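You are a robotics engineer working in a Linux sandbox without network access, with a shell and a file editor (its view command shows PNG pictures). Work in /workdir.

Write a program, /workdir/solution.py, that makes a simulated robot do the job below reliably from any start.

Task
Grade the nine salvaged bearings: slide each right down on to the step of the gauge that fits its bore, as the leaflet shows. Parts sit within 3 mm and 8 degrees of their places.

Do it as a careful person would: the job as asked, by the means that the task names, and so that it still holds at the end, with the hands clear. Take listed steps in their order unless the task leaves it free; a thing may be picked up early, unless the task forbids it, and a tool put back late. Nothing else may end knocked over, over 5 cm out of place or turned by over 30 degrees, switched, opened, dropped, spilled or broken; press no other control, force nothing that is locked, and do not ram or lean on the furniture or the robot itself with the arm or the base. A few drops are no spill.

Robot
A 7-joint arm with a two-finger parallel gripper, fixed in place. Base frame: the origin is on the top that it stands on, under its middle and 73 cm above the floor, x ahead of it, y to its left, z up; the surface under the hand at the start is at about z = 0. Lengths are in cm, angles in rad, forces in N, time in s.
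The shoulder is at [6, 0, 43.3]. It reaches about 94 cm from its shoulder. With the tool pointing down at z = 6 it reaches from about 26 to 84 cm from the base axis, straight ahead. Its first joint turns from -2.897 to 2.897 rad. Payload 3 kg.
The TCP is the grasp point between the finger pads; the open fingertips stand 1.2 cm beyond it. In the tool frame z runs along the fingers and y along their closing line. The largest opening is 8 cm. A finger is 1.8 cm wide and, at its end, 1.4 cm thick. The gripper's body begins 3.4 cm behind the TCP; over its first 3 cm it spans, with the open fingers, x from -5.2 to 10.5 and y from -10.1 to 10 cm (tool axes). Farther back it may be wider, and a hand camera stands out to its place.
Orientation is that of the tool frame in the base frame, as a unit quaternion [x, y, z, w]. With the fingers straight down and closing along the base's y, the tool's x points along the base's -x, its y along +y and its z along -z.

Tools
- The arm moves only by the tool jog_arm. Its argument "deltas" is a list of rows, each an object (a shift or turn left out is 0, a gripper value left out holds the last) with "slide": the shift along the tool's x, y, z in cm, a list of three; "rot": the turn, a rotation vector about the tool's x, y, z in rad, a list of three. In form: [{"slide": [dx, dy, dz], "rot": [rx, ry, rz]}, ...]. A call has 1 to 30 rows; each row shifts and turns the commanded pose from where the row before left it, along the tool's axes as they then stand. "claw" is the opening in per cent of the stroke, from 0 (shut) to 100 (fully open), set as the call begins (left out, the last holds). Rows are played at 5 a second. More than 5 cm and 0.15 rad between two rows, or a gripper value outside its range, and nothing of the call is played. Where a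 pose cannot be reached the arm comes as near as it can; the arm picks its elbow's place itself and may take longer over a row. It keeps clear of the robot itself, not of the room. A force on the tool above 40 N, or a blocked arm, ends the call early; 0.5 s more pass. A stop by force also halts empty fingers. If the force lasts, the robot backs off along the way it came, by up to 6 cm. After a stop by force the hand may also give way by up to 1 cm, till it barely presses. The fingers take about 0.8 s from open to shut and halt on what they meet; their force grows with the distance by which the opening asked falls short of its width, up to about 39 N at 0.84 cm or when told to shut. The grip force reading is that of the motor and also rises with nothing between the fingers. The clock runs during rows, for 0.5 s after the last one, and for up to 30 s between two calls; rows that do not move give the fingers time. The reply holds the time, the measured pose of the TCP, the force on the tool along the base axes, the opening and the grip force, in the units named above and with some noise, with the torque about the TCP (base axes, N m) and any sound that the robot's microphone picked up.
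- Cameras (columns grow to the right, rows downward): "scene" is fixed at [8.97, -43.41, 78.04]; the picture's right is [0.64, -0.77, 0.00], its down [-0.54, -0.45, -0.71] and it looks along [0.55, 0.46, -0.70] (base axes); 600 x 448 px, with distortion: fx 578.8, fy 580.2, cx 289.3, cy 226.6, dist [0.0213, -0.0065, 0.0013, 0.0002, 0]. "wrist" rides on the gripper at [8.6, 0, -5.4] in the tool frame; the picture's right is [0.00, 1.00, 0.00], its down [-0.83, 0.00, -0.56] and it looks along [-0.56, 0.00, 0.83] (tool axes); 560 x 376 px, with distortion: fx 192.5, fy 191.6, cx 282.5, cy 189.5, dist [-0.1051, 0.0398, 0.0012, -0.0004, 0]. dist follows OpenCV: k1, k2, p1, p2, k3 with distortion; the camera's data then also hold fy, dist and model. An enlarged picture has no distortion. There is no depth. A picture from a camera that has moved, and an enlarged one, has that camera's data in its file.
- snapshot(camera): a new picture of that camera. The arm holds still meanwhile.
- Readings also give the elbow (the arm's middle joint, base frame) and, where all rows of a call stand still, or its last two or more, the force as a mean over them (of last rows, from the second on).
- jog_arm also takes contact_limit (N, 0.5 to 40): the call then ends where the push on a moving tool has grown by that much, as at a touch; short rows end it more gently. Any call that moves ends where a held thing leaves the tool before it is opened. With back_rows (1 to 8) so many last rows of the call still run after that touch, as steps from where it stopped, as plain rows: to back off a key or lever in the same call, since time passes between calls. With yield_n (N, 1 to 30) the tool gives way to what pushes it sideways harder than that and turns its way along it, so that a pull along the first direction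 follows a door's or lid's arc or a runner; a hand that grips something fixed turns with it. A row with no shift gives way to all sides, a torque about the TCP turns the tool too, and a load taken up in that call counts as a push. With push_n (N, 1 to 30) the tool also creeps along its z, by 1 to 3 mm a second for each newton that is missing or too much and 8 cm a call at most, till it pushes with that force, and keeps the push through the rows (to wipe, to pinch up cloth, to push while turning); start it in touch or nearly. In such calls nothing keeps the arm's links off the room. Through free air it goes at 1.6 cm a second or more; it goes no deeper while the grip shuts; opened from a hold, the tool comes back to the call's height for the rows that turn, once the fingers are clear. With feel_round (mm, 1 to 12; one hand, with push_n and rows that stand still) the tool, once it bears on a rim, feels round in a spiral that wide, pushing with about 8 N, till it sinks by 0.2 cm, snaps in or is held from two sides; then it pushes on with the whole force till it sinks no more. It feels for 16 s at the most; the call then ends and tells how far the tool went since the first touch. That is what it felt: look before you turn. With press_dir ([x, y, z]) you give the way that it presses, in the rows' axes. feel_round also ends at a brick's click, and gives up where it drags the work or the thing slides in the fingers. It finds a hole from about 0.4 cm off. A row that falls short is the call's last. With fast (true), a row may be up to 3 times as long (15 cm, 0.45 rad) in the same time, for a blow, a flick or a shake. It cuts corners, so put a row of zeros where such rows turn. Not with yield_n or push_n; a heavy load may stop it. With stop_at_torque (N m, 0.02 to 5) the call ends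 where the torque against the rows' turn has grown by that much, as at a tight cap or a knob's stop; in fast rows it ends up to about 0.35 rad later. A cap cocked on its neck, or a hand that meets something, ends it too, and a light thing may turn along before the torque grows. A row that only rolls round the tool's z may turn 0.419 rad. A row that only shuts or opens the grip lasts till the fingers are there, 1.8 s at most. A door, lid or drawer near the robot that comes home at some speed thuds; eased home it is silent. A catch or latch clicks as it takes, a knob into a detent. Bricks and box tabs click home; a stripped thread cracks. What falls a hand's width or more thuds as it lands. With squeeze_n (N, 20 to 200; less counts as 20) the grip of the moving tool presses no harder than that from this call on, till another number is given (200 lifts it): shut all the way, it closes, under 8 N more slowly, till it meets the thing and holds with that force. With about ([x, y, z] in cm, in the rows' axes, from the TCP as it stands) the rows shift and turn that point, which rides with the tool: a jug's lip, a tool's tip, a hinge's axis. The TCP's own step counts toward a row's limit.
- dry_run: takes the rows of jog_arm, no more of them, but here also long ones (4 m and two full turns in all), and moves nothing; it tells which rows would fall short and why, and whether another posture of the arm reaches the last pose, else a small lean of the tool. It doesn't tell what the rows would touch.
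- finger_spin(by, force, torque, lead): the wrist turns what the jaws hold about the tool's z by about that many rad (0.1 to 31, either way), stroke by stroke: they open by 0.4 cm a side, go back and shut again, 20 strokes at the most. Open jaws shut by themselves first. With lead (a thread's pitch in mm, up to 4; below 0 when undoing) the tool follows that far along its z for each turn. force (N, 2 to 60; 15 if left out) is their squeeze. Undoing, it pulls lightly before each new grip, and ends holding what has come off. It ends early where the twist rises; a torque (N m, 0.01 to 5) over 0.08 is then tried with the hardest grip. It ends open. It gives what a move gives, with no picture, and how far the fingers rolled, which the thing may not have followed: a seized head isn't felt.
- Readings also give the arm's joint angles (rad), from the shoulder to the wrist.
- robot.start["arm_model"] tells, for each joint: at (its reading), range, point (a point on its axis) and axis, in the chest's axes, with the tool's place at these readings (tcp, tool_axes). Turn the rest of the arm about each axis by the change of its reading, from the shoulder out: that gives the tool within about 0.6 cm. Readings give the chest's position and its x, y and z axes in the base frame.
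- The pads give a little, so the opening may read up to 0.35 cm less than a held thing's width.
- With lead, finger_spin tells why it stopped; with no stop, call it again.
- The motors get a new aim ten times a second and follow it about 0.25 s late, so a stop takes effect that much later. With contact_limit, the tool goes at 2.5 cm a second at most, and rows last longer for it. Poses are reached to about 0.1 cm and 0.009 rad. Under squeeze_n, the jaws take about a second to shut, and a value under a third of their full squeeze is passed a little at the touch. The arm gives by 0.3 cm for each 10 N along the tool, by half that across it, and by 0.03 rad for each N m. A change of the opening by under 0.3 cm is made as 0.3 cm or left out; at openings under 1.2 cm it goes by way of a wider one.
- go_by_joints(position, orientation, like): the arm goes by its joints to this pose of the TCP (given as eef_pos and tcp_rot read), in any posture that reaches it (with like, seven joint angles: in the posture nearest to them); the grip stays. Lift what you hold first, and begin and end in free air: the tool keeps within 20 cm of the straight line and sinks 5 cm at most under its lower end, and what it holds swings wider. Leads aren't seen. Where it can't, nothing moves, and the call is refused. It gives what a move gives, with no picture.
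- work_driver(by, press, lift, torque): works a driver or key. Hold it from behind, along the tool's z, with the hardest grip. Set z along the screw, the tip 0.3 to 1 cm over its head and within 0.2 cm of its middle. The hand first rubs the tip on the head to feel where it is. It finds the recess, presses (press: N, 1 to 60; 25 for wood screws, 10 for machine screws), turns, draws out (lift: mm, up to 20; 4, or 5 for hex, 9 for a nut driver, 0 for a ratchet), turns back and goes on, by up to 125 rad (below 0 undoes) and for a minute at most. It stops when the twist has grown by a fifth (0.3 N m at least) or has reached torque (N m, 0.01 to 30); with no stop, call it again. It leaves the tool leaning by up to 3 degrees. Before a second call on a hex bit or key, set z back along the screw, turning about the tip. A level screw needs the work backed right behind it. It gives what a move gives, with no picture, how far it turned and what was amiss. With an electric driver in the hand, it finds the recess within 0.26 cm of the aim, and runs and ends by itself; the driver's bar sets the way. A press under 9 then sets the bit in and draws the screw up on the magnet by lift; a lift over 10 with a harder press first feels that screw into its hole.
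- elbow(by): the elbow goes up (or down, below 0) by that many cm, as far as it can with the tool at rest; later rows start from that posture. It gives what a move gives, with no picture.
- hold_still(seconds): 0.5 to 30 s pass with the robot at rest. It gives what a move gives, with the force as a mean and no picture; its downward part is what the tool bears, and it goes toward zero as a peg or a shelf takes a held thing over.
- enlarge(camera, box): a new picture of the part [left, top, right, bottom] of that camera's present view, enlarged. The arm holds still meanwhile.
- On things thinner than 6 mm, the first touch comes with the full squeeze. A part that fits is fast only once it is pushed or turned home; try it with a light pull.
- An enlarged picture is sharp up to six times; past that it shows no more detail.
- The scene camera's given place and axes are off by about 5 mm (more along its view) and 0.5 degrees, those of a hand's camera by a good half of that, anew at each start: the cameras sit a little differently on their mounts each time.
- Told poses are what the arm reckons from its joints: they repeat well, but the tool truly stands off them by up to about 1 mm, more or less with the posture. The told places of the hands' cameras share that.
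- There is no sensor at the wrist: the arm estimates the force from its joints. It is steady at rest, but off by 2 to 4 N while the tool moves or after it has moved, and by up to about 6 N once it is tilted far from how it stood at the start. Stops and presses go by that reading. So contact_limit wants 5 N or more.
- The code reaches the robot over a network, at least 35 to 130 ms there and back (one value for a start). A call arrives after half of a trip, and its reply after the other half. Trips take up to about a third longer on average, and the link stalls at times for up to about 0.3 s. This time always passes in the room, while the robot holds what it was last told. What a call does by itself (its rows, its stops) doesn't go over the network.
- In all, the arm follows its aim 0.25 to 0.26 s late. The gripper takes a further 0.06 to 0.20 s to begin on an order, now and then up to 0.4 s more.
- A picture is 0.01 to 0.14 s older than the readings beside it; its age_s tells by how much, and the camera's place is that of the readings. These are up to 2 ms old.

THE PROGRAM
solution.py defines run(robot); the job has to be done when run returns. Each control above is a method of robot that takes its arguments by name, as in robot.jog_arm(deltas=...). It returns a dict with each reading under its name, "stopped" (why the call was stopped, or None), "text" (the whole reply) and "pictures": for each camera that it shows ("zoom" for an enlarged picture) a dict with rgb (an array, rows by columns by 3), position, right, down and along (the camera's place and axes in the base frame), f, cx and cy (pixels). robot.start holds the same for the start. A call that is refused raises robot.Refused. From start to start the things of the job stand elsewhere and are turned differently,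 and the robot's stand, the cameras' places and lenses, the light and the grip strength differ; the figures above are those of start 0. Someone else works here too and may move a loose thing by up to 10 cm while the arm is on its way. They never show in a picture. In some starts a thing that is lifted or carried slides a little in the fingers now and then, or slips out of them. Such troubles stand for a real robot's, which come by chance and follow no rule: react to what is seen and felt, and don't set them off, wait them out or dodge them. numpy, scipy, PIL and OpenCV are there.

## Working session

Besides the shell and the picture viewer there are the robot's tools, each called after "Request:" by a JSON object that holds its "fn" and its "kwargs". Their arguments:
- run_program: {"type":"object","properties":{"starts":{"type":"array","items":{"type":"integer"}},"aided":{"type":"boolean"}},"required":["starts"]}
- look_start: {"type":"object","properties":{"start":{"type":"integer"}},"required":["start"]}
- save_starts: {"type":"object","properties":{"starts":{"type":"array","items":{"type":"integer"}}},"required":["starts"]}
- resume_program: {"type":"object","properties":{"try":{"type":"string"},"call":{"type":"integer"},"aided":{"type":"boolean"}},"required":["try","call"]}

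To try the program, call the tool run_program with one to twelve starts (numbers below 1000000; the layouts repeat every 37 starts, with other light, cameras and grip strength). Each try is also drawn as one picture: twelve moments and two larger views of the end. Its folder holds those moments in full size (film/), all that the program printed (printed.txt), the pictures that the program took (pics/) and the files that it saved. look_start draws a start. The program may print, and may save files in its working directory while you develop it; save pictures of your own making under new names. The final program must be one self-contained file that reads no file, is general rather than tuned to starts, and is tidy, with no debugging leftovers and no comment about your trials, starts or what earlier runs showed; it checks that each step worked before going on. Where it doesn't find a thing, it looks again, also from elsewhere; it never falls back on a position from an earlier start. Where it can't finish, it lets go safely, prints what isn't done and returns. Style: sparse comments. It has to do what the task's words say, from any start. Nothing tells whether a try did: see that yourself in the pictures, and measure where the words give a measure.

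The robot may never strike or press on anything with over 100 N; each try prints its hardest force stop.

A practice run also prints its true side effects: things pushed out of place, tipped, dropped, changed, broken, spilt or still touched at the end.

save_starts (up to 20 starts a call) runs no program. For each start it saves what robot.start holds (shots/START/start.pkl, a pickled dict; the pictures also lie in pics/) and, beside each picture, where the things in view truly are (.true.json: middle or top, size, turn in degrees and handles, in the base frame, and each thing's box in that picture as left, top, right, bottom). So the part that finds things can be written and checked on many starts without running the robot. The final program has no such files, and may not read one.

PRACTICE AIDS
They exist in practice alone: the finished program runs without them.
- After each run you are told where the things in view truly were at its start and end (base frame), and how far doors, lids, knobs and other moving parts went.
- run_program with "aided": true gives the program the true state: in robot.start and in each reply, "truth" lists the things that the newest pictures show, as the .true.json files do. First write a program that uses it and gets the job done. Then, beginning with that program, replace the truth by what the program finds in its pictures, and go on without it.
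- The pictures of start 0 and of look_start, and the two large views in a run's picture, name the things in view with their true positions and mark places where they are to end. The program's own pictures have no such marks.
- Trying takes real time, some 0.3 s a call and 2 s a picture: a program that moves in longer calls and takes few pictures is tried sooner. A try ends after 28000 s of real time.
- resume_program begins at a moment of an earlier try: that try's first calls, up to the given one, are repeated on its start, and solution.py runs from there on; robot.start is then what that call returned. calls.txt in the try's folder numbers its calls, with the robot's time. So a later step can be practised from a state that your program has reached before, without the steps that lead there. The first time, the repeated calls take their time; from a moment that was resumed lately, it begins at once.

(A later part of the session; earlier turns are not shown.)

Request:
{"fn": "run_program", "kwargs": {"starts": [100,101,102,103,104,105,106,107,108,109,110,111]}}

```text
start 100: the program ran to its end; ended at 408 s after 217 calls; force stops 0; side effects: none; picture: runs/025_start100/film.png
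truly, at the start (base frame, cm): large black bearing middle [74.9, 6.7, 1.9], turned 91.0 degrees; medium red bearing middle [79.5, -0.5, 1.8], turned 0.0 degrees; small blue bearing middle [38.5, -15.5, 1.2], turned -115.0 degrees; large red bearing middle [27.0, 0.0, 2.0], turned 0.0 degrees; medium blue bearing middle [36.7, 12.2, 1.8], turned 126.0 degrees; small black bearing middle [71.8, -1.9, 1.7], turned 95.0 degrees; large blue bearing middle [72.0, -11.1, 1.9], turned 170.0 degrees; medium black bearing middle [23.1, 7.9, 1.8], turned 88.0 degrees; small red bearing middle [29.0, -6.7, 1.6], turned 34.0 degrees; bearing gauge middle [53.0, 1.5, 5.3], turned 0.0 degrees; bearing board middle [53.0, 0.0, 0.6], turned 0.0 degrees
truly, at the end (base frame, cm): large black bearing middle [44.5, 1.9, 4.3], turned 91.0 degrees; medium red bearing middle [44.5, 2.0, 6.2], turned -90.0 degrees; small blue bearing middle [44.5, 2.0, 8.0], turned -23.0 degrees; large red bearing middle [53.0, 2.0, 4.4], turned 75.0 degrees; medium blue bearing middle [53.0, 2.0, 6.4], turned 111.0 degrees; small black bearing middle [53.0, 2.0, 8.2], turned 95.0 degrees; large blue bearing middle [61.5, 2.0, 4.3], turned 110.0 degrees; medium black bearing middle [61.5, 2.0, 6.3], turned 58.0 degrees; small red bearing middle [61.5, 2.0, 7.9], turned 50.0 degrees; bearing gauge middle [53.0, 1.5, 5.3], turned 0.0 degrees; bearing board middle [53.0, 0.0, 0.6], turned 0.0 degrees; leaflet middle [47.4, 30.8, 13.3], turned 1.0 degrees
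All nine bearings are seated.

start 101: the program ran to its end; ended at 403 s after 205 calls; force stops 0; side effects: none; picture: runs/025_start101/film.png
truly, at the start (base frame, cm): large black bearing middle [67.5, -36.5, 1.9], turned -38.0 degrees; medium red bearing middle [65.3, -48.8, 1.8], turned -25.0 degrees; small blue bearing middle [18.3, -26.2, 1.2], turned -100.0 degrees; large red bearing middle [21.9, -14.8, 2.0], turned 97.0 degrees; medium blue bearing middle [33.4, -10.3, 1.8], turned 88.0 degrees; small black bearing middle [55.7, -47.5, 1.7], turned -96.0 degrees; large blue bearing middle [49.1, -51.8, 1.9], turned 116.0 degrees; medium black bearing middle [28.0, -5.8, 1.8], turned 58.0 degrees; small red bearing middle [29.0, -24.2, 1.6], turned 29.0 degrees
truly, at the end (base frame, cm): large black bearing middle [39.9, -23.0, 4.3], turned 125.0 degrees; medium red bearing middle [39.9, -23.0, 6.2], turned 95.0 degrees; small blue bearing middle [39.9, -23.0, 8.0], turned -13.0 degrees; large red bearing middle [45.9, -29.0, 4.4], turned 127.0 degrees; medium blue bearing middle [46.0, -29.0, 6.4], turned 88.0 degrees; small black bearing middle [45.9, -29.0, 8.2], turned -85.0 degrees; large blue bearing middle [52.0, -35.0, 4.3], turned 176.0 degrees; medium black bearing middle [51.9, -35.0, 6.3], turned 32.0 degrees; small red bearing middle [52.0, -35.0, 7.9], turned 28.0 degrees; bearing gauge middle [45.6, -29.4, 5.3], turned -45.0 degrees; bearing board middle [44.5, -30.4, 0.6], turned -45.0 degrees; leaflet middle [67.0, -13.3, 13.3], turned -44.0 degrees
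All nine bearings are seated.

start 102: the program ran to its end; ended at 453 s after 222 calls; force stops 0; side effects: none; picture: runs/025_start102/film.png
truly, at the start (base frame, cm): large black bearing middle [82.0, 13.0, 1.9], turned 0.0 degrees; medium red bearing middle [89.8, 8.6, 1.8], turned 17.0 degrees; small blue bearing middle [47.2, -9.4, 1.7], turned 140.0 degrees; large red bearing middle [36.8, -0.4, 2.0], turned -10.0 degrees; medium blue bearing middle [39.4, 17.3, 1.8], turned -61.0 degrees; small black bearing middle [85.2, -1.7, 1.7], turned -89.0 degrees; large blue bearing middle [80.1, -8.9, 1.9], turned -125.0 degrees; medium black bearing middle [36.0, 11.2, 1.8], turned -105.0 degrees; small red bearing middle [47.6, 1.2, 1.6], turned 61.0 degrees; bearing gauge middle [63.0, 6.5, 5.3], turned 0.0 degrees; bearing board middle [63.0, 5.0, 0.6], turned 0.0 degrees
truly, at the end (base frame, cm): large black bearing middle [54.5, 7.0, 4.3], turned 89.0 degrees; medium red bearing middle [54.5, 7.0, 6.2], turned -163.0 degrees; small blue bearing middle [54.5, 7.0, 8.0], turned 170.0 degrees; large red bearing middle [63.0, 7.0, 4.4], turned 20.0 degrees; medium blue bearing middle [63.0, 7.0, 6.4], turned -76.0 degrees; small black bearing middle [63.0, 7.0, 8.2], turned 107.0 degrees; large blue bearing middle [71.5, 7.0, 4.3], turned -154.0 degrees; medium black bearing middle [71.5, 7.0, 6.3], turned -61.0 degrees; small red bearing middle [71.5, 7.0, 7.9], turned 76.0 degrees; bearing gauge middle [63.0, 6.5, 5.3], turned 0.0 degrees; bearing board middle [63.0, 5.0, 0.6], turned 0.0 degrees; leaflet middle [55.3, 34.8, 13.3], turned -8.0 degrees
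large black bearing: the fingers did not close on it
All nine bearings are seated.

start 103: the program ran to its end; ended at 399 s after 205 calls; force stops 0; side effects: none; picture: runs/025_start103/film.png
truly, at the start (base frame, cm): large black bearing middle [73.3, 7.9, 1.9], turned -33.0 degrees; medium red bearing middle [79.5, -0.5, 1.8], turned 0.0 degrees; small blue bearing middle [36.3, -12.6, 1.7], turned -77.0 degrees; large red bearing middle [20.0, -5.1, 1.4], turned 154.0 degrees; medium blue bearing middle [35.0, 12.6, 1.8], turned -165.0 degrees; small black bearing middle [74.4, -6.1, 1.7], turned -4.0 degrees; large blue bearing middle [72.1, -12.2, 1.9], turned -167.0 degrees; medium black bearing middle [27.4, 12.4, 1.8], turned -62.0 degrees; small red bearing middle [38.3, -6.6, 1.6], turned 133.0 degrees; bearing gauge middle [53.0, 1.5, 5.3], turned 0.0 degrees; bearing board middle [53.0, 0.0, 0.6], turned 0.0 degrees
truly, at the end (base frame, cm): large black bearing middle [44.5, 2.0, 4.3], turned -4.0 degrees; medium red bearing middle [44.5, 2.0, 6.2], turned -90.0 degrees; small blue bearing middle [44.5, 2.0, 8.0], turned -47.0 degrees; large red bearing middle [53.0, 2.0, 4.4], turned 95.0 degrees; medium blue bearing middle [53.0, 2.0, 6.4], turned 135.0 degrees; small black bearing middle [53.0, 2.0, 8.2], turned -4.0 degrees; large blue bearing middle [61.5, 2.0, 4.3], turned -77.0 degrees; medium black bearing middle [61.5, 2.0, 6.3], turned -47.0 degrees; small red bearing middle [61.5, 2.0, 7.9], turned -152.0 degrees; bearing gauge middle [53.0, 1.5, 5.3], turned 0.0 degrees; bearing board middle [53.0, 0.0, 0.6], turned 0.0 degrees; leaflet middle [45.0, 29.5, 13.3], turned -5.0 degrees
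All nine bearings are seated.

start 104: the program ran to its end; ended at 450 s after 232 calls; force stops 0; side effects: none; picture: runs/025_start104/film.png
truly, at the start (base frame, cm): large black bearing middle [52.2, 66.5, 1.9], turned 142.0 degrees; medium red bearing middle [59.1, 63.1, 1.8], turned -145.0 degrees; small blue bearing middle [31.1, 26.3, 1.7], turned -38.0 degrees; large red bearing middle [22.6, 29.7, 2.0], turned 45.0 degrees; medium blue bearing middle [16.7, 41.4, 1.8], turned -165.0 degrees; small black bearing middle [55.1, 57.3, 1.7], turned 107.0 degrees; large blue bearing middle [61.9, 49.4, 1.9], turned 161.0 degrees; medium black bearing middle [13.6, 30.3, 1.2], turned -15.0 degrees; small red bearing middle [27.4, 35.1, 1.6], turned 99.0 degrees; leaflet middle [12.0, 60.4, 13.3], turned 53.0 degrees; bearing gauge middle [39.9, 49.2, 5.3], turned 45.0 degrees; bearing board middle [41.0, 48.1, 0.6], turned 45.0 degrees
truly, at the end (base frame, cm): large black bearing middle [33.6, 43.5, 4.3], turned 21.0 degrees; medium red bearing middle [33.6, 43.5, 6.2], turned 49.0 degrees; small blue bearing middle [33.6, 43.5, 8.0], turned -23.0 degrees; large red bearing middle [39.6, 49.5, 4.4], turned 90.0 degrees; medium blue bearing middle [39.6, 49.5, 6.4], turned -93.0 degrees; small black bearing middle [39.6, 49.5, 8.2], turned -58.0 degrees; large blue bearing middle [45.6, 55.5, 4.3], turned 146.0 degrees; medium black bearing middle [45.6, 55.5, 6.3], turned 60.0 degrees; small red bearing middle [45.6, 55.5, 7.9], turned 141.0 degrees; bearing gauge middle [39.9, 49.1, 5.3], turned 45.0 degrees; bearing board middle [41.0, 48.1, 0.6], turned 45.0 degrees; leaflet middle [12.0, 60.4, 13.3], turned 53.0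 degrees
medium black bearing: it slipped out of the fingers
All nine bearings are seated.

start 105: the program ran to its end; ended at 496 s after 251 calls; force stops 0; side effects: none; picture: runs/025_start105/film.png
truly, at the start (base frame, cm): large black bearing middle [77.7, 21.0, 1.9], turned -117.0 degrees; medium red bearing middle [84.5, 9.5, 1.8], turned 0.0 degrees; small blue bearing middle [37.9, -0.6, 1.7], turned 110.0 degrees; large red bearing middle [31.5, 3.0, 2.0], turned 94.0 degrees; medium blue bearing middle [33.2, 21.7, 1.8], turned -169.0 degrees; small black bearing middle [77.4, 6.4, 1.7], turned -42.0 degrees; large blue bearing middle [75.6, -2.5, 1.9], turned -94.0 degrees; medium black bearing middle [26.0, 17.0, 1.2], turned 135.0 degrees; small red bearing middle [35.4, 10.1, 1.6], turned 20.0 degrees; bearing gauge middle [58.0, 11.5, 5.3], turned 0.0 degrees; bearing board middle [58.0, 10.0, 0.6], turned 0.0 degrees; leaflet middle [58.5, 40.0, 13.3], turned 11.0 degrees
truly, at the end (base frame, cm): large black bearing middle [49.5, 12.0, 4.3], turned -147.0 degrees; medium red bearing middle [49.5, 12.0, 6.2], turned -171.0 degrees; small blue bearing middle [49.5, 12.0, 8.0], turned 125.0 degrees; large red bearing middle [58.0, 12.0, 4.4], turned 109.0 degrees; medium blue bearing middle [58.0, 12.0, 6.4], turned 176.0 degrees; small black bearing middle [58.0, 12.0, 8.2], turned 53.0 degrees; large blue bearing middle [66.5, 12.0, 4.3], turned -49.0 degrees; medium black bearing middle [66.5, 12.0, 6.3], turned 78.0 degrees; small red bearing middle [66.5, 12.0, 7.9], turned 39.0 degrees; bearing gauge middle [58.0, 11.5, 5.3], turned 0.0 degrees; bearing board middle [58.0, 10.0, 0.6], turned 0.0 degrees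; leaflet middle [58.5, 40.0, 13.3], turned 11.0 degrees
medium red bearing: it slipped out of the fingers
medium black bearing: it slipped out of the fingers
small red bearing: it slipped out of the fingers
All nine bearings are seated.

start 106: the program ran to its end; ended at 417 s after 210 calls; force stops 0; side effects: none; picture: runs/025_start106/film.png
truly, at the start (base frame, cm): large black bearing middle [79.6, 14.6, 1.9], turned -164.0 degrees; medium red bearing middle [85.3, 5.4, 1.8], turned 101.0 degrees; small blue bearing middle [35.0, -8.7, 1.7], turned -93.0 degrees; large red bearing middle [30.8, -2.2, 2.0], turned 4.0 degrees; medium blue bearing middle [42.0, 16.1, 1.8], turned -94.0 degrees; small black bearing middle [78.9, 3.3, 1.7], turned -117.0 degrees; large blue bearing middle [73.3, -4.7, 1.9], turned -99.0 degrees; medium black bearing middle [24.3, 19.8, 0.6], turned 101.0 degrees; small red bearing middle [37.1, 8.0, 1.6], turned -122.0 degrees; bearing gauge middle [58.0, 6.5, 5.3], turned 0.0 degrees; bearing board middle [58.0, 5.0, 0.6], turned 0.0 degrees
truly, at the end (base frame, cm): large black bearing middle [49.5, 7.0, 4.3], turned -163.0 degrees; medium red bearing middle [49.5, 7.0, 6.2], turned -65.0 degrees; small blue bearing middle [49.5, 7.0, 8.0], turned -63.0 degrees; large red bearing middle [58.0, 7.0, 4.4], turned -26.0 degrees; medium blue bearing middle [58.0, 7.0, 6.4], turned -154.0 degrees; small black bearing middle [58.0, 7.0, 8.2], turned -28.0 degrees; large blue bearing middle [66.5, 7.0, 4.3], turned -69.0 degrees; medium black bearing middle [66.5, 7.0, 6.3], turned 149.0 degrees; small red bearing middle [66.5, 7.0, 7.9], turned -122.0 degrees; bearing gauge middle [58.0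, 6.5, 5.3], turned 0.0 degrees; bearing board middle [58.0, 5.0, 0.6], turned 0.0 degrees; leaflet middle [45.1, 33.4, 13.3], turned 1.0 degrees
All nine bearings are seated.

start 107: the program ran to its end; ended at 464 s after 223 calls; force stops 0; side effects: none; picture: runs/025_start107/film.png
truly, at the start (base frame, cm): large black bearing middle [76.8, 17.8, 1.9], turned -167.0 degrees; medium red bearing middle [87.9, 4.1, 1.8], turned -133.0 degrees; small blue bearing middle [36.7, -7.5, 1.7], turned -77.0 degrees; large red bearing middle [30.1, 2.3, 2.0], turned 143.0 degrees; medium blue bearing middle [39.4, 9.9, 1.8], turned 134.0 degrees; small black bearing middle [76.0, 4.0, 1.7], turned 0.0 degrees; large blue bearing middle [82.9, -6.3, 1.9], turned 59.0 degrees; medium black bearing middle [26.8, 13.1, 1.4], turned 108.0 degrees; small red bearing middle [40.5, 4.5, 1.6], turned 0.0 degrees; leaflet middle [55.9, 34.4, 13.3], turned 1.0 degrees; bearing gauge middle [58.0, 6.5, 5.3], turned 0.0 degrees
truly, at the end (base frame, cm): large black bearing middle [49.4, 6.9, 4.3], turned -2.0 degrees; medium red bearing middle [49.5, 7.0, 6.2], turned 62.0 degrees; small blue bearing middle [49.5, 7.0, 8.0], turned -47.0 degrees; large red bearing middle [58.0, 7.0, 4.4], turned -126.0 degrees; medium blue bearing middle [58.0, 7.0, 6.4], turned 74.0 degrees; small black bearing middle [58.0, 6.9, 8.2], turned 78.0 degrees; large blue bearing middle [66.5, 6.9, 4.3], turned -1.0 degrees; medium black bearing middle [66.5, 7.0, 6.3], turned 36.0 degrees; small red bearing middle [66.5, 7.0, 7.9], turned -105.0 degrees; bearing gauge middle [58.0, 6.5, 5.3], turned 0.0 degrees; bearing board middle [58.0, 5.0, 0.6], turned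 0.0 degrees; leaflet middle [55.9, 34.4, 13.3], turned 1.0 degrees
small black bearing: the fingers did not close on it
All nine bearings are seated.

start 108: the program ran to its end; ended at 431 s after 219 calls; force stops 0; side effects: none; picture: runs/025_start108/film.png
truly, at the start (base frame, cm): large black bearing middle [79.6, 14.0, 1.9], turned -79.0 degrees; medium red bearing middle [86.9, 4.3, 0.6], turned 36.0 degrees; small blue bearing middle [34.6, -9.0, 1.7], turned -144.0 degrees; large red bearing middle [27.0, 5.0, 2.0], turned 0.0 degrees; medium blue bearing middle [37.2, 18.3, 1.8], turned -174.0 degrees; small black bearing middle [70.0, 6.9, 1.7], turned -149.0 degrees; large blue bearing middle [79.6, -4.2, 1.9], turned 10.0 degrees; medium black bearing middle [30.7, 13.2, 1.8], turned -157.0 degrees; small red bearing middle [33.2, 2.5, 1.6], turned -16.0 degrees; leaflet middle [50.9, 35.9, 13.3], turned -4.0 degrees; bearing gauge middle [53.0, 6.5, 5.3], turned 0.0 degrees; bearing board middle [53.0, 5.0, 0.6], turned 0.0 degrees
truly, at the end (base frame, cm): large black bearing middle [44.5, 7.0, 4.3], turned -110.0 degrees; medium red bearing middle [44.5, 7.0, 6.2], turned -129.0 degrees; small blue bearing middle [44.5, 7.0, 8.0], turned -114.0 degrees; large red bearing middle [53.0, 7.0, 4.4], turned 45.0 degrees; medium blue bearing middle [53.0, 7.0, 6.4], turned 140.0 degrees; small black bearing middle [53.0, 7.0, 8.2], turned -149.0 degrees; large blue bearing middle [61.5, 6.9, 4.3], turned -80.0 degrees; medium black bearing middle [61.5, 6.9, 6.3], turned -172.0 degrees; small red bearing middle [61.5, 6.9, 7.9], turned -1.0 degrees; bearing gauge middle [53.0, 6.5, 5.3], turned 0.0 degrees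; bearing board middle [53.0, 5.0, 0.6], turned 0.0 degrees; leaflet middle [50.9, 35.9, 13.3], turned -4.0 degrees
large red bearing: the fingers touched something
All nine bearings are seated.

start 109: the program ran to its end; ended at 408 s after 211 calls; force stops 0; side effects: none; picture: runs/025_start109/film.png
truly, at the start (base frame, cm): large black bearing middle [64.3, 41.5, 1.9], turned 128.0 degrees; medium red bearing middle [74.2, 38.5, 1.4], turned -15.0 degrees; small blue bearing middle [47.8, -4.8, 1.7], turned -29.0 degrees; large red bearing middle [34.0, -5.4, 2.0], turned -18.0 degrees; medium blue bearing middle [35.0, 6.0, 1.8], turned -135.0 degrees; small black bearing middle [64.1, 31.3, 1.7], turned 46.0 degrees; large blue bearing middle [73.3, 22.0, 1.9], turned 173.0 degrees; medium black bearing middle [27.6, 7.3, 1.8], turned -93.0 degrees; small red bearing middle [41.1, 5.0, 1.6], turned -102.0 degrees; bearing gauge middle [50.6, 17.3, 5.3], turned 45.0 degrees; leaflet middle [32.9, 41.2, 13.3], turned 55.0 degrees; bearing board middle [51.6, 16.3, 0.6], turned 45.0 degrees
truly, at the end (base frame, cm): large black bearing middle [44.2, 11.7, 4.3], turned 143.0 degrees; medium red bearing middle [44.2, 11.7, 6.2], turned 153.0 degrees; small blue bearing middle [44.2, 11.7, 8.0], turned -14.0 degrees; large red bearing middle [50.2, 17.7, 4.4], turned -47.0 degrees; medium blue bearing middle [50.2, 17.7, 6.4], turned -120.0 degrees; small black bearing middle [50.2, 17.7, 8.2], turned 46.0 degrees; large blue bearing middle [56.2, 23.7, 4.3], turned -97.0 degrees; medium black bearing middle [56.2, 23.7, 6.3], turned -78.0 degrees; small red bearing middle [56.2, 23.7, 7.9], turned 63.0 degrees; bearing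 gauge middle [50.5, 17.3, 5.3], turned 45.0 degrees; bearing board middle [51.6, 16.3, 0.6], turned 45.0 degrees; leaflet middle [32.9, 41.2, 13.3], turned 55.0 degrees
All nine bearings are seated.

start 110: the program ran to its end; ended at 415 s after 211 calls; force stops 0; side effects: none; picture: runs/025_start110/film.png
truly, at the start (base frame, cm): large black bearing middle [72.4, 11.6, 1.9], turned -167.0 degrees; medium red bearing middle [86.9, -0.7, 0.6], turned -93.0 degrees; small blue bearing middle [32.5, -13.2, 1.7], turned 133.0 degrees; large red bearing middle [28.8, -5.4, 2.0], turned -101.0 degrees; medium blue bearing middle [34.3, 7.0, 1.8], turned -125.0 degrees; small black bearing middle [72.3, -3.3, 1.7], turned -134.0 degrees; large blue bearing middle [79.3, -11.3, 1.9], turned -94.0 degrees; medium black bearing middle [25.0, 4.0, 1.8], turned 84.0 degrees; small red bearing middle [35.0, -2.2, 1.6], turned 175.0 degrees
truly, at the end (base frame, cm): large black bearing middle [44.5, 2.0, 4.3], turned 164.0 degrees; medium red bearing middle [44.5, 2.0, 6.2], turned 87.0 degrees; small blue bearing middle [44.5, 2.0, 8.0], turned 163.0 degrees; large red bearing middle [53.0, 2.0, 4.4], turned -55.0 degrees; medium blue bearing middle [53.0, 1.9, 6.4], turned -140.0 degrees; small black bearing middle [53.0, 1.9, 8.2], turned -133.0 degrees; large blue bearing middle [61.5, 1.9, 4.3], turned 176.0 degrees; medium black bearing middle [61.5, 1.9, 6.3], turned 69.0 degrees; small red bearing middle [61.5, 2.0, 7.9], turned -170.0 degrees; bearing gauge middle [53.0, 1.5, 5.3], turned 0.0 degrees; bearing board middle [53.0, 0.0, 0.6], turned 0.0 degrees; leaflet middle [47.3, 30.3, 13.3], turned -1.0 degrees
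All nine bearings are seated.

start 111: the program ran to its end; ended at 540 s after 265 calls; force stops 0; side effects: none; picture: runs/025_start111/film.png
truly, at the start (base frame, cm): large black bearing middle [79.2, 17.6, 1.9], turned 161.0 degrees; medium red bearing middle [84.5, 4.5, 1.8], turned 0.0 degrees; small blue bearing middle [41.2, -0.8, 1.7], turned 36.0 degrees; large red bearing middle [31.4, 1.4, 2.0], turned -26.0 degrees; medium blue bearing middle [40.3, 11.1, 1.8], turned 164.0 degrees; small black bearing middle [74.2, 2.1, 1.7], turned 151.0 degrees; large blue bearing middle [72.4, -8.2, 1.9], turned 20.0 degrees; medium black bearing middle [27.7, 12.0, 1.8], turned 75.0 degrees; small red bearing middle [40.5, 4.5, 1.6], turned 0.0 degrees
truly, at the end (base frame, cm): large black bearing middle [49.5, 7.0, 4.3], turned 166.0 degrees; medium red bearing middle [49.5, 7.0, 6.2], turned -78.0 degrees; small blue bearing middle [49.5, 7.0, 8.0], turned 152.0 degrees; large red bearing middle [58.0, 7.0, 4.4], turned 79.0 degrees; medium blue bearing middle [58.0, 7.0, 6.4], turned 164.0 degrees; small black bearing middle [58.0, 7.0, 8.2], turned 166.0 degrees; large blue bearing middle [66.5, 7.0, 4.3], turned 45.0 degrees; medium black bearing middle [66.5, 7.0, 6.3], turned 45.0 degrees; small red bearing middle [66.5, 7.0, 7.9], turned 105.0 degrees; bearing gauge middle [58.0, 6.5, 5.3], turned 0.0 degrees; bearing board middle [58.0, 5.0, 0.6], turned 0.0 degrees; leaflet middle [53.0, 34.2, 13.3], turned -6.0 degrees
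large blue bearing: it slipped out of the fingers
large blue bearing: it slipped out of the fingers
medium red bearing: it slipped out of the fingers
small blue bearing: it slipped out of the fingers
All nine bearings are seated.
```

View /workdir/runs/025_start111/film.png

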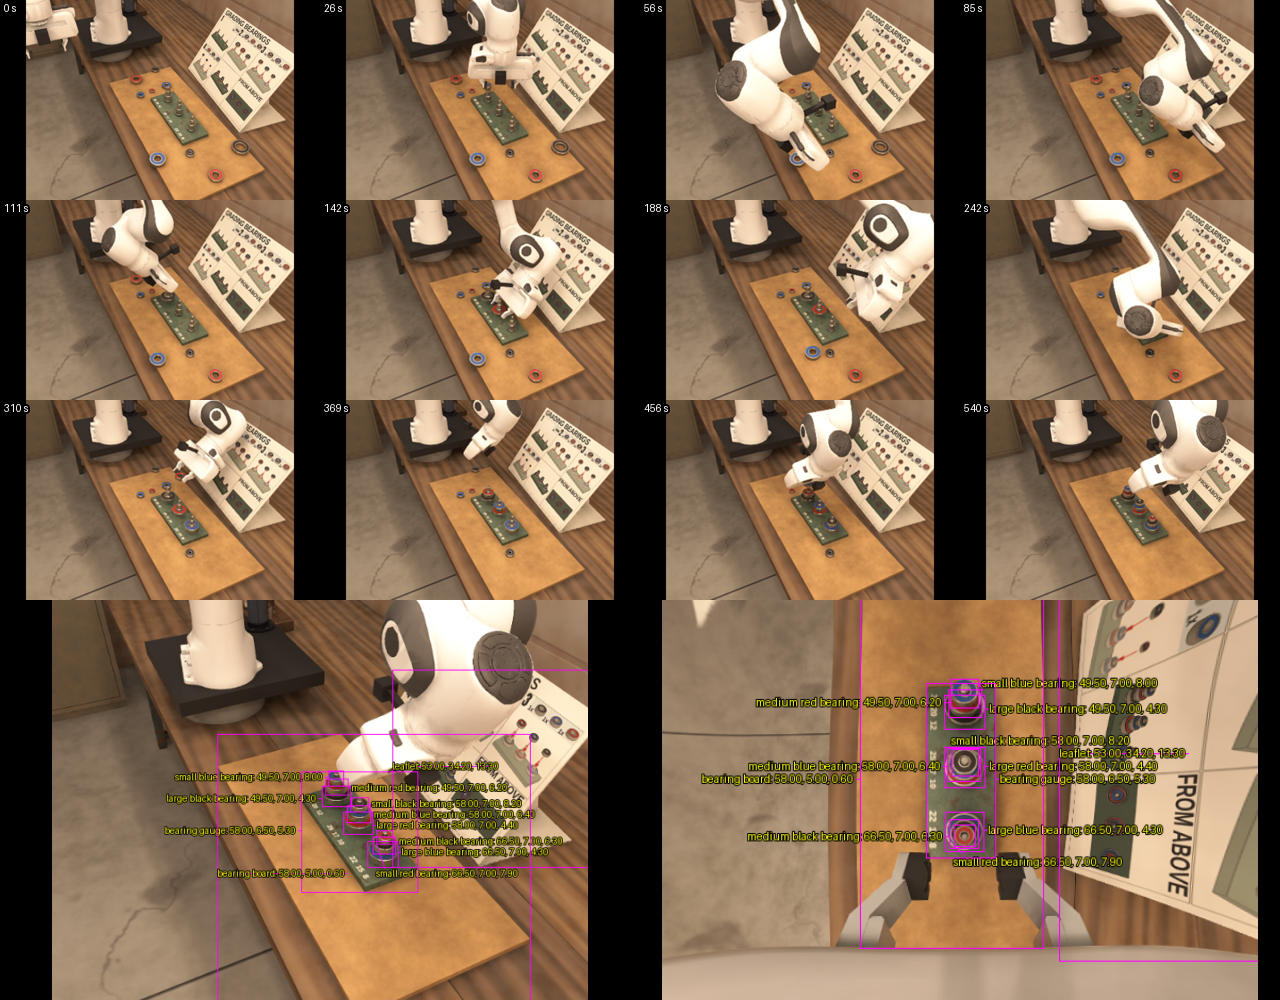

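```bash
cd /workdir/runs/025_start111; ls . pics | head -40; sed -n 1,70p calls.txt | cut -c1-220
```

```text
.:
calls.txt
film
film.png
pics
printed.txt
solution.py

pics:
000_scene.json
000_scene.png
000_wrist.json
000_wrist.png
005_wrist.json
005_wrist.png
006_zoom.json
006_zoom.png
010_wrist.json
010_wrist.png
013_zoom.json
013_zoom.png
014_zoom.json
014_zoom.png
018_zoom.json
018_zoom.png
019_zoom.json
019_zoom.png
024_zoom.json
024_zoom.png
025_zoom.json
025_zoom.png
029_zoom.json
029_zoom.png
030_zoom.json
030_zoom.png
034_zoom.json
034_zoom.png
038_zoom.json
038_zoom.png
042_zoom.json
1 1.2 s jog_arm
2 3.3 s dry_run
3 6.3 s jog_arm
4 6.4 s snapshot
5 7.2 s enlarge
6 7.9 s dry_run
7 11.5 s jog_arm
8 11.6 s snapshot
9 12.3 s dry_run
10 14.3 s jog_arm
11 14.4 s enlarge
12 14.9 s enlarge
13 15.7 s dry_run
14 17.3 s jog_arm
15 17.4 s enlarge
16 18.1 s enlarge
17 19.1 s dry_run
18 25.7 s jog_arm
19 29.7 s jog_arm
20 29.8 s enlarge
21 30.5 s enlarge
22 32.9 s dry_run
23 37.3 s jog_arm
24 37.4 s enlarge
25 41.0 s enlarge
26 43.7 s dry_run
27 45.6 s jog_arm
28 45.7 s enlarge
29 49.0 s dry_run
30 52.3 s jog_arm
31 52.4 s enlarge
32 56.0 s dry_run
33 57.8 s jog_arm
34 57.9 s enlarge
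35 71.5 s dry_run
36 73.2 s jog_arm
37 73.3 s enlarge
38 78.1 s jog_arm
39 80.1 s jog_arm
40 82.1 s jog_arm
41 83.0 s jog_arm
42 84.6 s jog_arm
43 84.7 s enlarge
44 86.4 s dry_run
45 89.6 s jog_arm
46 89.7 s enlarge
47 91.4 s jog_arm
48 91.5 s enlarge
49 95.5 s jog_arm
50 100.0 s jog_arm
51 102.0 s jog_arm
52 103.8 s jog_arm
53 103.8 s enlarge
54 110.9 s dry_run
55 114.7 s jog_arm
56 114.8 s enlarge
57 119.4 s jog_arm
58 121.1 s jog_arm
59 123.3 s jog_arm
60 124.3 s jog_arm
61 125.8 s jog_arm
62 125.9 s enlarge
63 127.6 s dry_run
64 131.8 s jog_arm
65 131.8 s enlarge
66 133.7 s jog_arm
67 133.7 s enlarge
68 137.5 s jog_arm
69 142.5 s jog_arm
70 144.6 s jog_arm
```

Request:
{"fn": "run_program", "kwargs": {"starts": [112,113,114,115,116,117,118,119,120,121,122,123]}}

```text
start 112: the program ran to its end; ended at 452 s after 214 calls; force stops 0; side effects: none; picture: runs/026_start112/film.png
truly, at the start (base frame, cm): large black bearing middle [78.9, 17.3, 1.9], turned -77.0 degrees; medium red bearing middle [84.4, -2.8, 1.8], turned 21.0 degrees; small blue bearing middle [36.1, -10.3, 1.3], turned -169.0 degrees; large red bearing middle [28.3, -1.3, 2.0], turned -158.0 degrees; medium blue bearing middle [39.6, 10.1, 1.8], turned -23.0 degrees; small black bearing middle [76.7, 6.3, 1.7], turned 149.0 degrees; large blue bearing middle [75.3, -5.1, 1.9], turned 36.0 degrees; medium black bearing middle [29.6, 19.9, 1.6], turned -169.0 degrees; small red bearing middle [38.8, 1.3, 1.6], turned -155.0 degrees; leaflet middle [57.8, 34.7, 13.3], turned 2.0 degrees
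truly, at the end (base frame, cm): large black bearing middle [49.5, 7.0, 4.3], turned -78.0 degrees; medium red bearing middle [49.5, 7.0, 6.2], turned -145.0 degrees; small blue bearing middle [49.5, 7.0, 8.0], turned -63.0 degrees; large red bearing middle [58.0, 7.0, 4.4], turned -68.0 degrees; medium blue bearing middle [58.0, 7.0, 6.4], turned -22.0 degrees; small black bearing middle [58.0, 7.0, 8.2], turned -136.0 degrees; large blue bearing middle [66.5, 7.0, 4.3], turned 6.0 degrees; medium black bearing middle [66.5, 7.0, 6.3], turned -46.0 degrees; small red bearing middle [66.5, 7.0, 7.9], turned -155.0 degrees; bearing gauge middle [58.0, 6.5, 5.3], turned 0.0 degrees; bearing board middle [58.0, 5.0, 0.6], turned 0.0 degrees; leaflet middle [57.8, 34.7, 13.3], turned 2.0 degrees
All nine bearings are seated.

start 113: the program ran to its end; ended at 2257 s after 990 calls; force stops 0; side effects: none; picture: runs/026_start113/film.png
truly, at the start (base frame, cm): large black bearing middle [82.0, 18.0, 1.9], turned 0.0 degrees; medium red bearing middle [86.7, 7.3, 1.8], turned -108.0 degrees; small blue bearing middle [41.6, -2.8, 1.7], turned -88.0 degrees; large red bearing middle [30.0, 16.1, 1.4], turned 76.0 degrees; medium blue bearing middle [41.5, 19.9, 1.8], turned 17.0 degrees; small black bearing middle [81.0, 9.0, 1.7], turned 0.0 degrees; large blue bearing middle [78.3, -5.2, 1.7], turned -138.0 degrees; medium black bearing middle [30.7, 24.0, 0.6], turned -143.0 degrees; small red bearing middle [38.1, 5.2, 1.6], turned 36.0 degrees; leaflet middle [69.7, 38.2, 13.3], turned -5.0 degrees
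truly, at the end (base frame, cm): large black bearing middle [82.0, 18.0, 1.9], turned 0.0 degrees; medium red bearing middle [86.7, 7.3, 1.8], turned -108.0 degrees; small blue bearing middle [41.6, -2.8, 1.7], turned -88.0 degrees; large red bearing middle [30.0, 16.1, 1.4], turned 76.0 degrees; medium blue bearing middle [41.5, 19.9, 1.8], turned 17.0 degrees; small black bearing middle [81.0, 9.0, 1.7], turned 0.0 degrees; large blue bearing middle [71.5, 12.0, 4.3], turned -150.0 degrees; medium black bearing middle [30.7, 24.0, 0.6], turned -143.0 degrees; small red bearing middle [38.1, 5.2, 1.6], turned 36.0 degrees; bearing gauge middle [63.0, 11.5, 5.3], turned 0.0 degrees; bearing board middle [63.0, 10.0, 0.6], turned 0.0 degrees
large black bearing: it was not found
large red bearing: it is not where it was seen
large red bearing: it is not where it was seen
large red bearing: it is not where it was seen
large red bearing: it is not where it was seen
large red bearing: it is not where it was seen
large red bearing: it is not where it was seen
large black bearing: it was not found
large red bearing: it is not where it was seen
large red bearing: it is not where it was seen
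large red bearing: it is not where it was seen
large red bearing: it is not where it was seen
large red bearing: it is not where it was seen
large red bearing: it is not where it was seen
medium black bearing: it was not found
medium black bearing: it was not found
Not seated: large black, large red, medium red, medium blue, medium black, small blue, small black, small red

start 114: the program ran to its end; ended at 615 s after 276 calls; force stops 1, the hardest at 40 N; side effects: none; picture: runs/026_start114/film.png
truly, at the start (base frame, cm): large black bearing middle [43.3, 63.0, 1.9], turned -87.0 degrees; medium red bearing middle [54.4, 61.5, 1.8], turned 174.0 degrees; small blue bearing middle [22.5, 20.8, 1.7], turned -98.0 degrees; large red bearing middle [15.6, 22.6, 2.0], turned 45.0 degrees; medium blue bearing middle [18.0, 33.9, 1.8], turned 54.0 degrees; small black bearing middle [47.6, 50.2, 1.7], turned 137.0 degrees; large blue bearing middle [57.1, 44.9, 1.9], turned 112.0 degrees; medium black bearing middle [6.8, 24.4, 1.5], turned -19.0 degrees; small red bearing middle [21.9, 28.3, 1.6], turned 45.0 degrees; leaflet middle [12.6, 62.5, 13.3], turned 55.0 degrees; bearing gauge middle [32.9, 42.1, 5.3], turned 45.0 degrees; bearing board middle [33.9, 41.0, 0.6], turned 45.0 degrees
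truly, at the end (base frame, cm): large black bearing middle [26.5, 36.4, 4.3], turned -117.0 degrees; medium red bearing middle [26.5, 36.4, 6.2], turned 8.0 degrees; small blue bearing middle [26.5, 36.4, 8.0], turned -83.0 degrees; large red bearing middle [32.5, 42.4, 4.4], turned 45.0 degrees; medium blue bearing middle [32.5, 42.4, 6.4], turned 53.0 degrees; small black bearing middle [32.5, 42.4, 8.2], turned 152.0 degrees; large blue bearing middle [38.5, 48.4, 4.3], turned 82.0 degrees; medium black bearing middle [38.5, 48.4, 6.3], turned 121.0 degrees; small red bearing middle [38.5, 48.5, 7.9], turned 0.0 degrees; bearing gauge middle [32.9, 42.1, 5.3], turned 45.0 degrees; bearing board middle [33.9, 41.0, 0.6], turned 45.0 degrees; leaflet middle [12.6, 62.5, 13.3], turned 55.0 degrees
medium black bearing: no clear way for the arm
medium black bearing: it has to be laid flat first
All nine bearings are seated.

start 115: the program ran to its end; ended at 429 s after 219 calls; force stops 0; side effects: none; picture: runs/026_start115/film.png
truly, at the start (base frame, cm): large black bearing middle [72.7, 10.8, 1.9], turned -121.0 degrees; medium red bearing middle [77.8, 1.0, 1.8], turned -9.0 degrees; small blue bearing middle [36.4, -5.3, 1.7], turned 21.0 degrees; large red bearing middle [25.8, -0.5, 2.0], turned -10.0 degrees; medium blue bearing middle [37.2, 12.6, 1.8], turned -55.0 degrees; small black bearing middle [70.3, 0.2, 1.7], turned 27.0 degrees; large blue bearing middle [67.8, -15.0, 1.8], turned -29.0 degrees; medium black bearing middle [21.1, 8.9, 1.2], turned -90.0 degrees; small red bearing middle [35.7, 2.5, 1.6], turned -124.0 degrees; bearing gauge middle [53.0, 1.5, 5.3], turned 0.0 degrees; bearing board middle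 [53.0, 0.0, 0.6], turned 0.0 degrees; leaflet middle [62.3, 30.3, 13.3], turned 1.0 degrees
truly, at the end (base frame, cm): large black bearing middle [44.5, 2.0, 4.3], turned -150.0 degrees; medium red bearing middle [44.5, 2.0, 6.2], turned 66.0 degrees; small blue bearing middle [44.5, 2.0, 8.0], turned 21.0 degrees; large red bearing middle [53.0, 2.0, 4.4], turned 20.0 degrees; medium blue bearing middle [53.0, 2.0, 6.4], turned -101.0 degrees; small black bearing middle [53.0, 2.0, 8.2], turned 27.0 degrees; large blue bearing middle [61.5, 2.0, 4.3], turned -123.0 degrees; medium black bearing middle [61.5, 2.0, 6.3], turned -150.0 degrees; small red bearing middle [61.5, 2.0, 7.9], turned 128.0 degrees; bearing gauge middle [53.0, 1.5, 5.3], turned 0.0 degrees; bearing board middle [53.0, 0.0, 0.6], turned 0.0 degrees; leaflet middle [62.3, 30.3, 13.3], turned 1.0 degrees
large red bearing: it slipped out of the fingers
All nine bearings are seated.

start 116: the program ran to its end; ended at 402 s after 211 calls; force stops 0; side effects: none; picture: runs/026_start116/film.png
truly, at the start (base frame, cm): large black bearing middle [77.0, 15.4, 1.9], turned -4.0 degrees; medium red bearing middle [85.6, 2.1, 1.8], turned -56.0 degrees; small blue bearing middle [43.1, -8.5, 1.7], turned 26.0 degrees; large red bearing middle [36.1, -1.7, 2.0], turned -166.0 degrees; medium blue bearing middle [38.7, 17.9, 1.8], turned 80.0 degrees; small black bearing middle [79.4, 6.4, 1.7], turned 175.0 degrees; large blue bearing middle [74.0, -8.7, 1.9], turned 96.0 degrees; medium black bearing middle [31.1, 17.5, 1.8], turned -86.0 degrees; small red bearing middle [41.7, 8.0, 1.6], turned 2.0 degrees; leaflet middle [65.5, 35.2, 13.3], turned 7.0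 degrees
truly, at the end (base frame, cm): large black bearing middle [49.5, 7.0, 4.3], turned -79.0 degrees; medium red bearing middle [49.5, 7.0, 6.2], turned 139.0 degrees; small blue bearing middle [49.5, 7.0, 8.0], turned 56.0 degrees; large red bearing middle [58.0, 7.0, 4.4], turned -76.0 degrees; medium blue bearing middle [58.0, 7.0, 6.4], turned 64.0 degrees; small black bearing middle [58.0, 7.0, 8.2], turned -95.0 degrees; large blue bearing middle [66.5, 7.0, 4.3], turned 82.0 degrees; medium black bearing middle [66.5, 7.0, 6.3], turned -102.0 degrees; small red bearing middle [66.5, 7.0, 7.9], turned -132.0 degrees; bearing gauge middle [58.0, 6.5, 5.3], turned 0.0 degrees; bearing board middle [58.0, 5.0, 0.6], turned 0.0 degrees; leaflet middle [65.5, 35.2, 13.3], turned 7.0 degrees
All nine bearings are seated.

start 117: the program ran to its end; ended at 422 s after 219 calls; force stops 0; side effects: none; picture: runs/026_start117/film.png
truly, at the start (base frame, cm): large black bearing middle [67.2, -41.7, 1.9], turned -45.0 degrees; medium red bearing middle [71.9, -49.7, 1.8], turned 92.0 degrees; small blue bearing middle [25.7, -21.9, 1.7], turned -109.0 degrees; large red bearing middle [29.7, -15.6, 2.0], turned -45.0 degrees; medium blue bearing middle [41.0, -11.9, 1.8], turned -134.0 degrees; small black bearing middle [60.9, -48.3, 1.7], turned -66.0 degrees; large blue bearing middle [55.9, -58.5, 1.9], turned -166.0 degrees; medium black bearing middle [33.7, -6.9, 1.8], turned -145.0 degrees; small red bearing middle [36.6, -23.3, 1.6], turned -94.0 degrees; bearing gauge middle [49.1, -32.9, 5.3], turned -45.0 degrees; bearing board middle [48.1, -33.9, 0.6], turned -45.0 degrees; leaflet middle [73.5, -18.9, 13.3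], turned -42.0 degrees
truly, at the end (base frame, cm): large black bearing middle [43.5, -26.5, 4.3], turned -120.0 degrees; medium red bearing middle [43.5, -26.5, 6.2], turned -58.0 degrees; small blue bearing middle [43.5, -26.5, 8.0], turned -93.0 degrees; large red bearing middle [49.5, -32.6, 4.4], turned 30.0 degrees; medium blue bearing middle [49.5, -32.6, 6.4], turned -149.0 degrees; small black bearing middle [49.5, -32.6, 8.2], turned 21.0 degrees; large blue bearing middle [55.5, -38.5, 4.3], turned 137.0 degrees; medium black bearing middle [55.5, -38.6, 6.3], turned -127.0 degrees; small red bearing middle [55.5, -38.6, 7.9], turned -79.0 degrees; bearing gauge middle [49.1, -32.9, 5.3], turned -45.0 degrees; bearing board middle [48.1, -33.9, 0.6], turned -45.0 degrees; leaflet middle [73.5, -18.9, 13.3], turned -42.0 degrees
large blue bearing: it slipped out of the fingers
All nine bearings are seated.

start 118: the program ran to its end; ended at 414 s after 207 calls; force stops 0; side effects: none; picture: runs/026_start118/film.png
truly, at the start (base frame, cm): large black bearing middle [43.6, 67.0, 1.9], turned 90.0 degrees; medium red bearing middle [56.6, 62.9, 1.8], turned 45.0 degrees; small blue bearing middle [31.1, 25.5, 1.7], turned 45.0 degrees; large red bearing middle [22.8, 26.2, 2.0], turned 130.0 degrees; medium blue bearing middle [21.8, 36.3, 1.8], turned 95.0 degrees; small black bearing middle [53.7, 57.1, 1.7], turned -7.0 degrees; large blue bearing middle [54.9, 47.9, 1.9], turned 66.0 degrees; medium black bearing middle [2.7, 31.3, 0.6], turned -138.0 degrees; small red bearing middle [25.5, 31.8, 1.6], turned 45.0 degrees; leaflet middle [15.9, 65.7, 13.3], turned 48.0 degrees; bearing gauge middle [36.4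, 45.6, 5.3], turned 45.0 degrees; bearing board middle [37.5, 44.5, 0.6], turned 45.0 degrees
truly, at the end (base frame, cm): large black bearing middle [30.0, 39.9, 4.3], turned -1.0 degrees; medium red bearing middle [30.0, 39.9, 6.2], turned -120.0 degrees; small blue bearing middle [30.0, 39.9, 8.0], turned 60.0 degrees; large red bearing middle [36.0, 45.9, 4.4], turned -124.0 degrees; medium blue bearing middle [36.0, 46.0, 6.4], turned 81.0 degrees; small black bearing middle [36.0, 45.9, 8.2], turned 96.0 degrees; large blue bearing middle [42.0, 52.0, 4.3], turned 96.0 degrees; medium black bearing middle [42.1, 51.9, 6.3], turned 162.0 degrees; small red bearing middle [42.1, 52.0, 7.9], turned 0.0 degrees; bearing gauge middle [36.4, 45.6, 5.3], turned 45.0 degrees; bearing board middle [37.5, 44.5, 0.6], turned 45.0 degrees; leaflet middle [15.9, 65.7, 13.3], turned 48.0 degrees
All nine bearings are seated.

start 119: the program ran to its end; ended at 378 s after 206 calls; force stops 0; side effects: none; picture: runs/026_start119/film.png
truly, at the start (base frame, cm): large black bearing middle [76.9, 12.6, 1.9], turned -108.0 degrees; medium red bearing middle [79.5, -6.5, 1.8], turned -136.0 degrees; small blue bearing middle [31.1, -13.1, 1.7], turned 177.0 degrees; large red bearing middle [24.2, -5.5, 2.0], turned 36.0 degrees; medium blue bearing middle [32.8, 13.1, 1.8], turned 111.0 degrees; small black bearing middle [73.2, 1.2, 1.7], turned -73.0 degrees; large blue bearing middle [68.4, -15.2, 1.7], turned 134.0 degrees; medium black bearing middle [21.8, 8.4, 1.4], turned -123.0 degrees; small red bearing middle [32.9, 1.0, 1.6], turned 40.0 degrees; bearing gauge middle [53.0, 1.5, 5.3], turned 0.0 degrees; bearing board middle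 [53.0, 0.0, 0.6], turned 0.0 degrees
truly, at the end (base frame, cm): large black bearing middle [44.5, 2.0, 4.3], turned -109.0 degrees; medium red bearing middle [44.5, 2.0, 6.2], turned 135.0 degrees; small blue bearing middle [44.5, 2.0, 8.0], turned -153.0 degrees; large red bearing middle [53.0, 2.0, 4.4], turned 21.0 degrees; medium blue bearing middle [53.0, 2.0, 6.4], turned 51.0 degrees; small black bearing middle [53.0, 2.0, 8.2], turned -74.0 degrees; large blue bearing middle [61.5, 2.0, 4.3], turned 42.0 degrees; medium black bearing middle [61.5, 2.0, 6.3], turned 173.0 degrees; small red bearing middle [61.5, 2.0, 7.9], turned 10.0 degrees; bearing gauge middle [53.0, 1.5, 5.3], turned 0.0 degrees; bearing board middle [53.0, 0.0, 0.6], turned 0.0 degrees; leaflet middle [53.6, 30.6, 13.3], turned 2.0 degrees
All nine bearings are seated.

start 120: the program ran to its end; ended at 423 s after 218 calls; force stops 0; side effects: none; picture: runs/026_start120/film.png
truly, at the start (base frame, cm): large black bearing middle [53.3, -46.1, 1.9], turned 70.0 degrees; medium red bearing middle [49.1, -55.1, 1.8], turned 160.0 degrees; small blue bearing middle [13.4, -29.8, 1.7], turned -146.0 degrees; large red bearing middle [9.6, -21.4, 2.0], turned -176.0 degrees; medium blue bearing middle [24.5, -19.4, 1.8], turned -98.0 degrees; small black bearing middle [40.4, -51.8, 1.7], turned 95.0 degrees; large blue bearing middle [38.0, -63.8, 1.9], turned 116.0 degrees; medium black bearing middle [16.5, -11.6, 1.8], turned -9.0 degrees; small red bearing middle [19.0, -23.5, 1.6], turned -79.0 degrees; bearing gauge middle [31.5, -36.4, 5.3], turned -45.0 degrees; bearing board middle [30.4, -37.5, 0.6], turned -45.0 degrees
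truly, at the end (base frame, cm): large black bearing middle [25.8, -30.0, 4.3], turned -95.0 degrees; medium red bearing middle [25.8, -30.0, 6.2], turned 99.0 degrees; small blue bearing middle [25.8, -30.0, 8.0], turned -101.0 degrees; large red bearing middle [31.8, -36.0, 4.4], turned 141.0 degrees; medium blue bearing middle [31.8, -36.0, 6.4], turned -113.0 degrees; small black bearing middle [31.8, -36.0, 8.2], turned 95.0 degrees; large blue bearing middle [37.8, -42.1, 4.3], turned -139.0 degrees; medium black bearing middle [37.8, -42.1, 6.3], turned -39.0 degrees; small red bearing middle [37.8, -42.1, 7.9], turned 11.0 degrees; bearing gauge middle [31.5, -36.4, 5.3], turned -45.0 degrees; bearing board middle [30.4, -37.5, 0.6], turned -45.0 degrees; leaflet middle [52.3, -15.6, 13.3], turned -39.0 degrees
large red bearing: the fingers did not close on it
All nine bearings are seated.

start 121: the program ran to its end; ended at 418 s after 226 calls; force stops 0; side effects: none; picture: runs/026_start121/film.png
truly, at the start (base frame, cm): large black bearing middle [81.4, 13.8, 1.9], turned 89.0 degrees; medium red bearing middle [85.5, 1.7, 1.8], turned -116.0 degrees; small blue bearing middle [38.2, -5.5, 1.7], turned -123.0 degrees; large red bearing middle [24.5, 11.2, 0.8], turned 174.0 degrees; medium blue bearing middle [39.5, 13.5, 1.8], turned 0.0 degrees; small black bearing middle [75.4, -0.7, 1.7], turned -147.0 degrees; large blue bearing middle [79.7, -8.4, 1.9], turned 107.0 degrees; medium black bearing middle [32.3, 15.9, 1.8], turned 118.0 degrees; small red bearing middle [33.8, 2.1, 1.6], turned -56.0 degrees; bearing gauge middle [58.0, 6.5, 5.3], turned 0.0 degrees; bearing board middle [58.0, 5.0, 0.6], turned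 0.0 degrees
truly, at the end (base frame, cm): large black bearing middle [49.5, 7.0, 4.3], turned 56.0 degrees; medium red bearing middle [49.5, 7.0, 6.2], turned 79.0 degrees; small blue bearing middle [49.5, 7.0, 8.0], turned -92.0 degrees; large red bearing middle [58.0, 7.0, 4.4], turned -141.0 degrees; medium blue bearing middle [58.0, 7.0, 6.4], turned 3.0 degrees; small black bearing middle [58.0, 7.0, 8.2], turned -147.0 degrees; large blue bearing middle [66.5, 7.0, 4.3], turned 61.0 degrees; medium black bearing middle [66.5, 7.0, 6.3], turned 83.0 degrees; small red bearing middle [66.5, 7.0, 7.9], turned -41.0 degrees; bearing gauge middle [58.0, 6.5, 5.3], turned 0.0 degrees; bearing board middle [58.0, 5.0, 0.6], turned 0.0 degrees; leaflet middle [60.5, 36.8, 13.3], turned 14.0 degrees
medium blue bearing: the fingers did not close on it
All nine bearings are seated.

start 122: the program ran to its end; ended at 396 s after 207 calls; force stops 0; side effects: none; picture: runs/026_start122/film.png
truly, at the start (base frame, cm): large black bearing middle [63.4, -37.1, 1.9], turned -94.0 degrees; medium red bearing middle [67.7, -46.4, 1.8], turned -86.0 degrees; small blue bearing middle [18.1, -22.9, 1.7], turned -146.0 degrees; large red bearing middle [28.7, -6.9, 2.0], turned 99.0 degrees; medium blue bearing middle [37.5, -11.3, 1.8], turned -45.0 degrees; small black bearing middle [56.6, -43.8, 1.7], turned -45.0 degrees; large blue bearing middle [55.6, -52.6, 1.9], turned 12.0 degrees; medium black bearing middle [29.7, 2.3, 0.6], turned -53.0 degrees; small red bearing middle [31.7, -14.1, 1.6], turned -134.0 degrees
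truly, at the end (base frame, cm): large black bearing middle [40.0, -23.0, 4.3], turned -19.0 degrees; medium red bearing middle [39.9, -23.0, 6.2], turned 154.0 degrees; small blue bearing middle [39.9, -23.0, 8.0], turned -116.0 degrees; large red bearing middle [46.0, -29.0, 4.4], turned 129.0 degrees; medium blue bearing middle [46.0, -29.0, 6.4], turned -46.0 degrees; small black bearing middle [46.0, -29.0, 8.2], turned -31.0 degrees; large blue bearing middle [52.0, -35.0, 4.3], turned -34.0 degrees; medium black bearing middle [51.9, -35.0, 6.3], turned -85.0 degrees; small red bearing middle [52.0, -35.0, 7.9], turned -149.0 degrees; bearing gauge middle [45.6, -29.3, 5.3], turned -45.0 degrees; bearing board middle [44.5, -30.4, 0.6], turned -45.0 degrees; leaflet middle [66.8, -9.0, 13.3], turned -57.0 degrees
All nine bearings are seated.

start 123: the program ran to its end; ended at 417 s after 209 calls; force stops 0; side effects: none; picture: runs/026_start123/film.png
truly, at the start (base frame, cm): large black bearing middle [70.6, 11.1, 1.9], turned -155.0 degrees; medium red bearing middle [79.1, 1.9, 1.8], turned -119.0 degrees; small blue bearing middle [33.3, -12.7, 1.7], turned 101.0 degrees; large red bearing middle [25.1, -7.1, 2.0], turned 58.0 degrees; medium blue bearing middle [34.5, 8.5, 1.8], turned 0.0 degrees; small black bearing middle [69.8, -1.0, 1.7], turned -165.0 degrees; large blue bearing middle [72.9, -14.2, 1.9], turned 165.0 degrees; medium black bearing middle [23.3, 9.6, 1.8], turned -132.0 degrees; small red bearing middle [37.6, 2.9, 1.6], turned 98.0 degrees; bearing gauge middle [53.0, 1.5, 5.3], turned 0.0 degrees; bearing board middle [53.0, 0.0, 0.6], turned 0.0 degrees; leaflet middle [55.1, 29.0, 13.3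], turned 3.0 degrees
truly, at the end (base frame, cm): large black bearing middle [44.5, 2.0, 4.3], turned -140.0 degrees; medium red bearing middle [44.5, 2.0, 6.2], turned 151.0 degrees; small blue bearing middle [44.5, 2.0, 8.0], turned 131.0 degrees; large red bearing middle [53.0, 2.0, 4.4], turned 178.0 degrees; medium blue bearing middle [53.0, 2.0, 6.4], turned 15.0 degrees; small black bearing middle [53.0, 2.0, 8.2], turned -165.0 degrees; large blue bearing middle [61.5, 1.9, 4.3], turned 90.0 degrees; medium black bearing middle [61.5, 2.0, 6.3], turned -163.0 degrees; small red bearing middle [61.5, 2.0, 7.9], turned -52.0 degrees; bearing gauge middle [53.0, 1.5, 5.3], turned 0.0 degrees; bearing board middle [53.0, 0.0, 0.6], turned 0.0 degrees; leaflet middle [55.1, 29.0, 13.3], turned 3.0 degrees
All nine bearings are seated.
```

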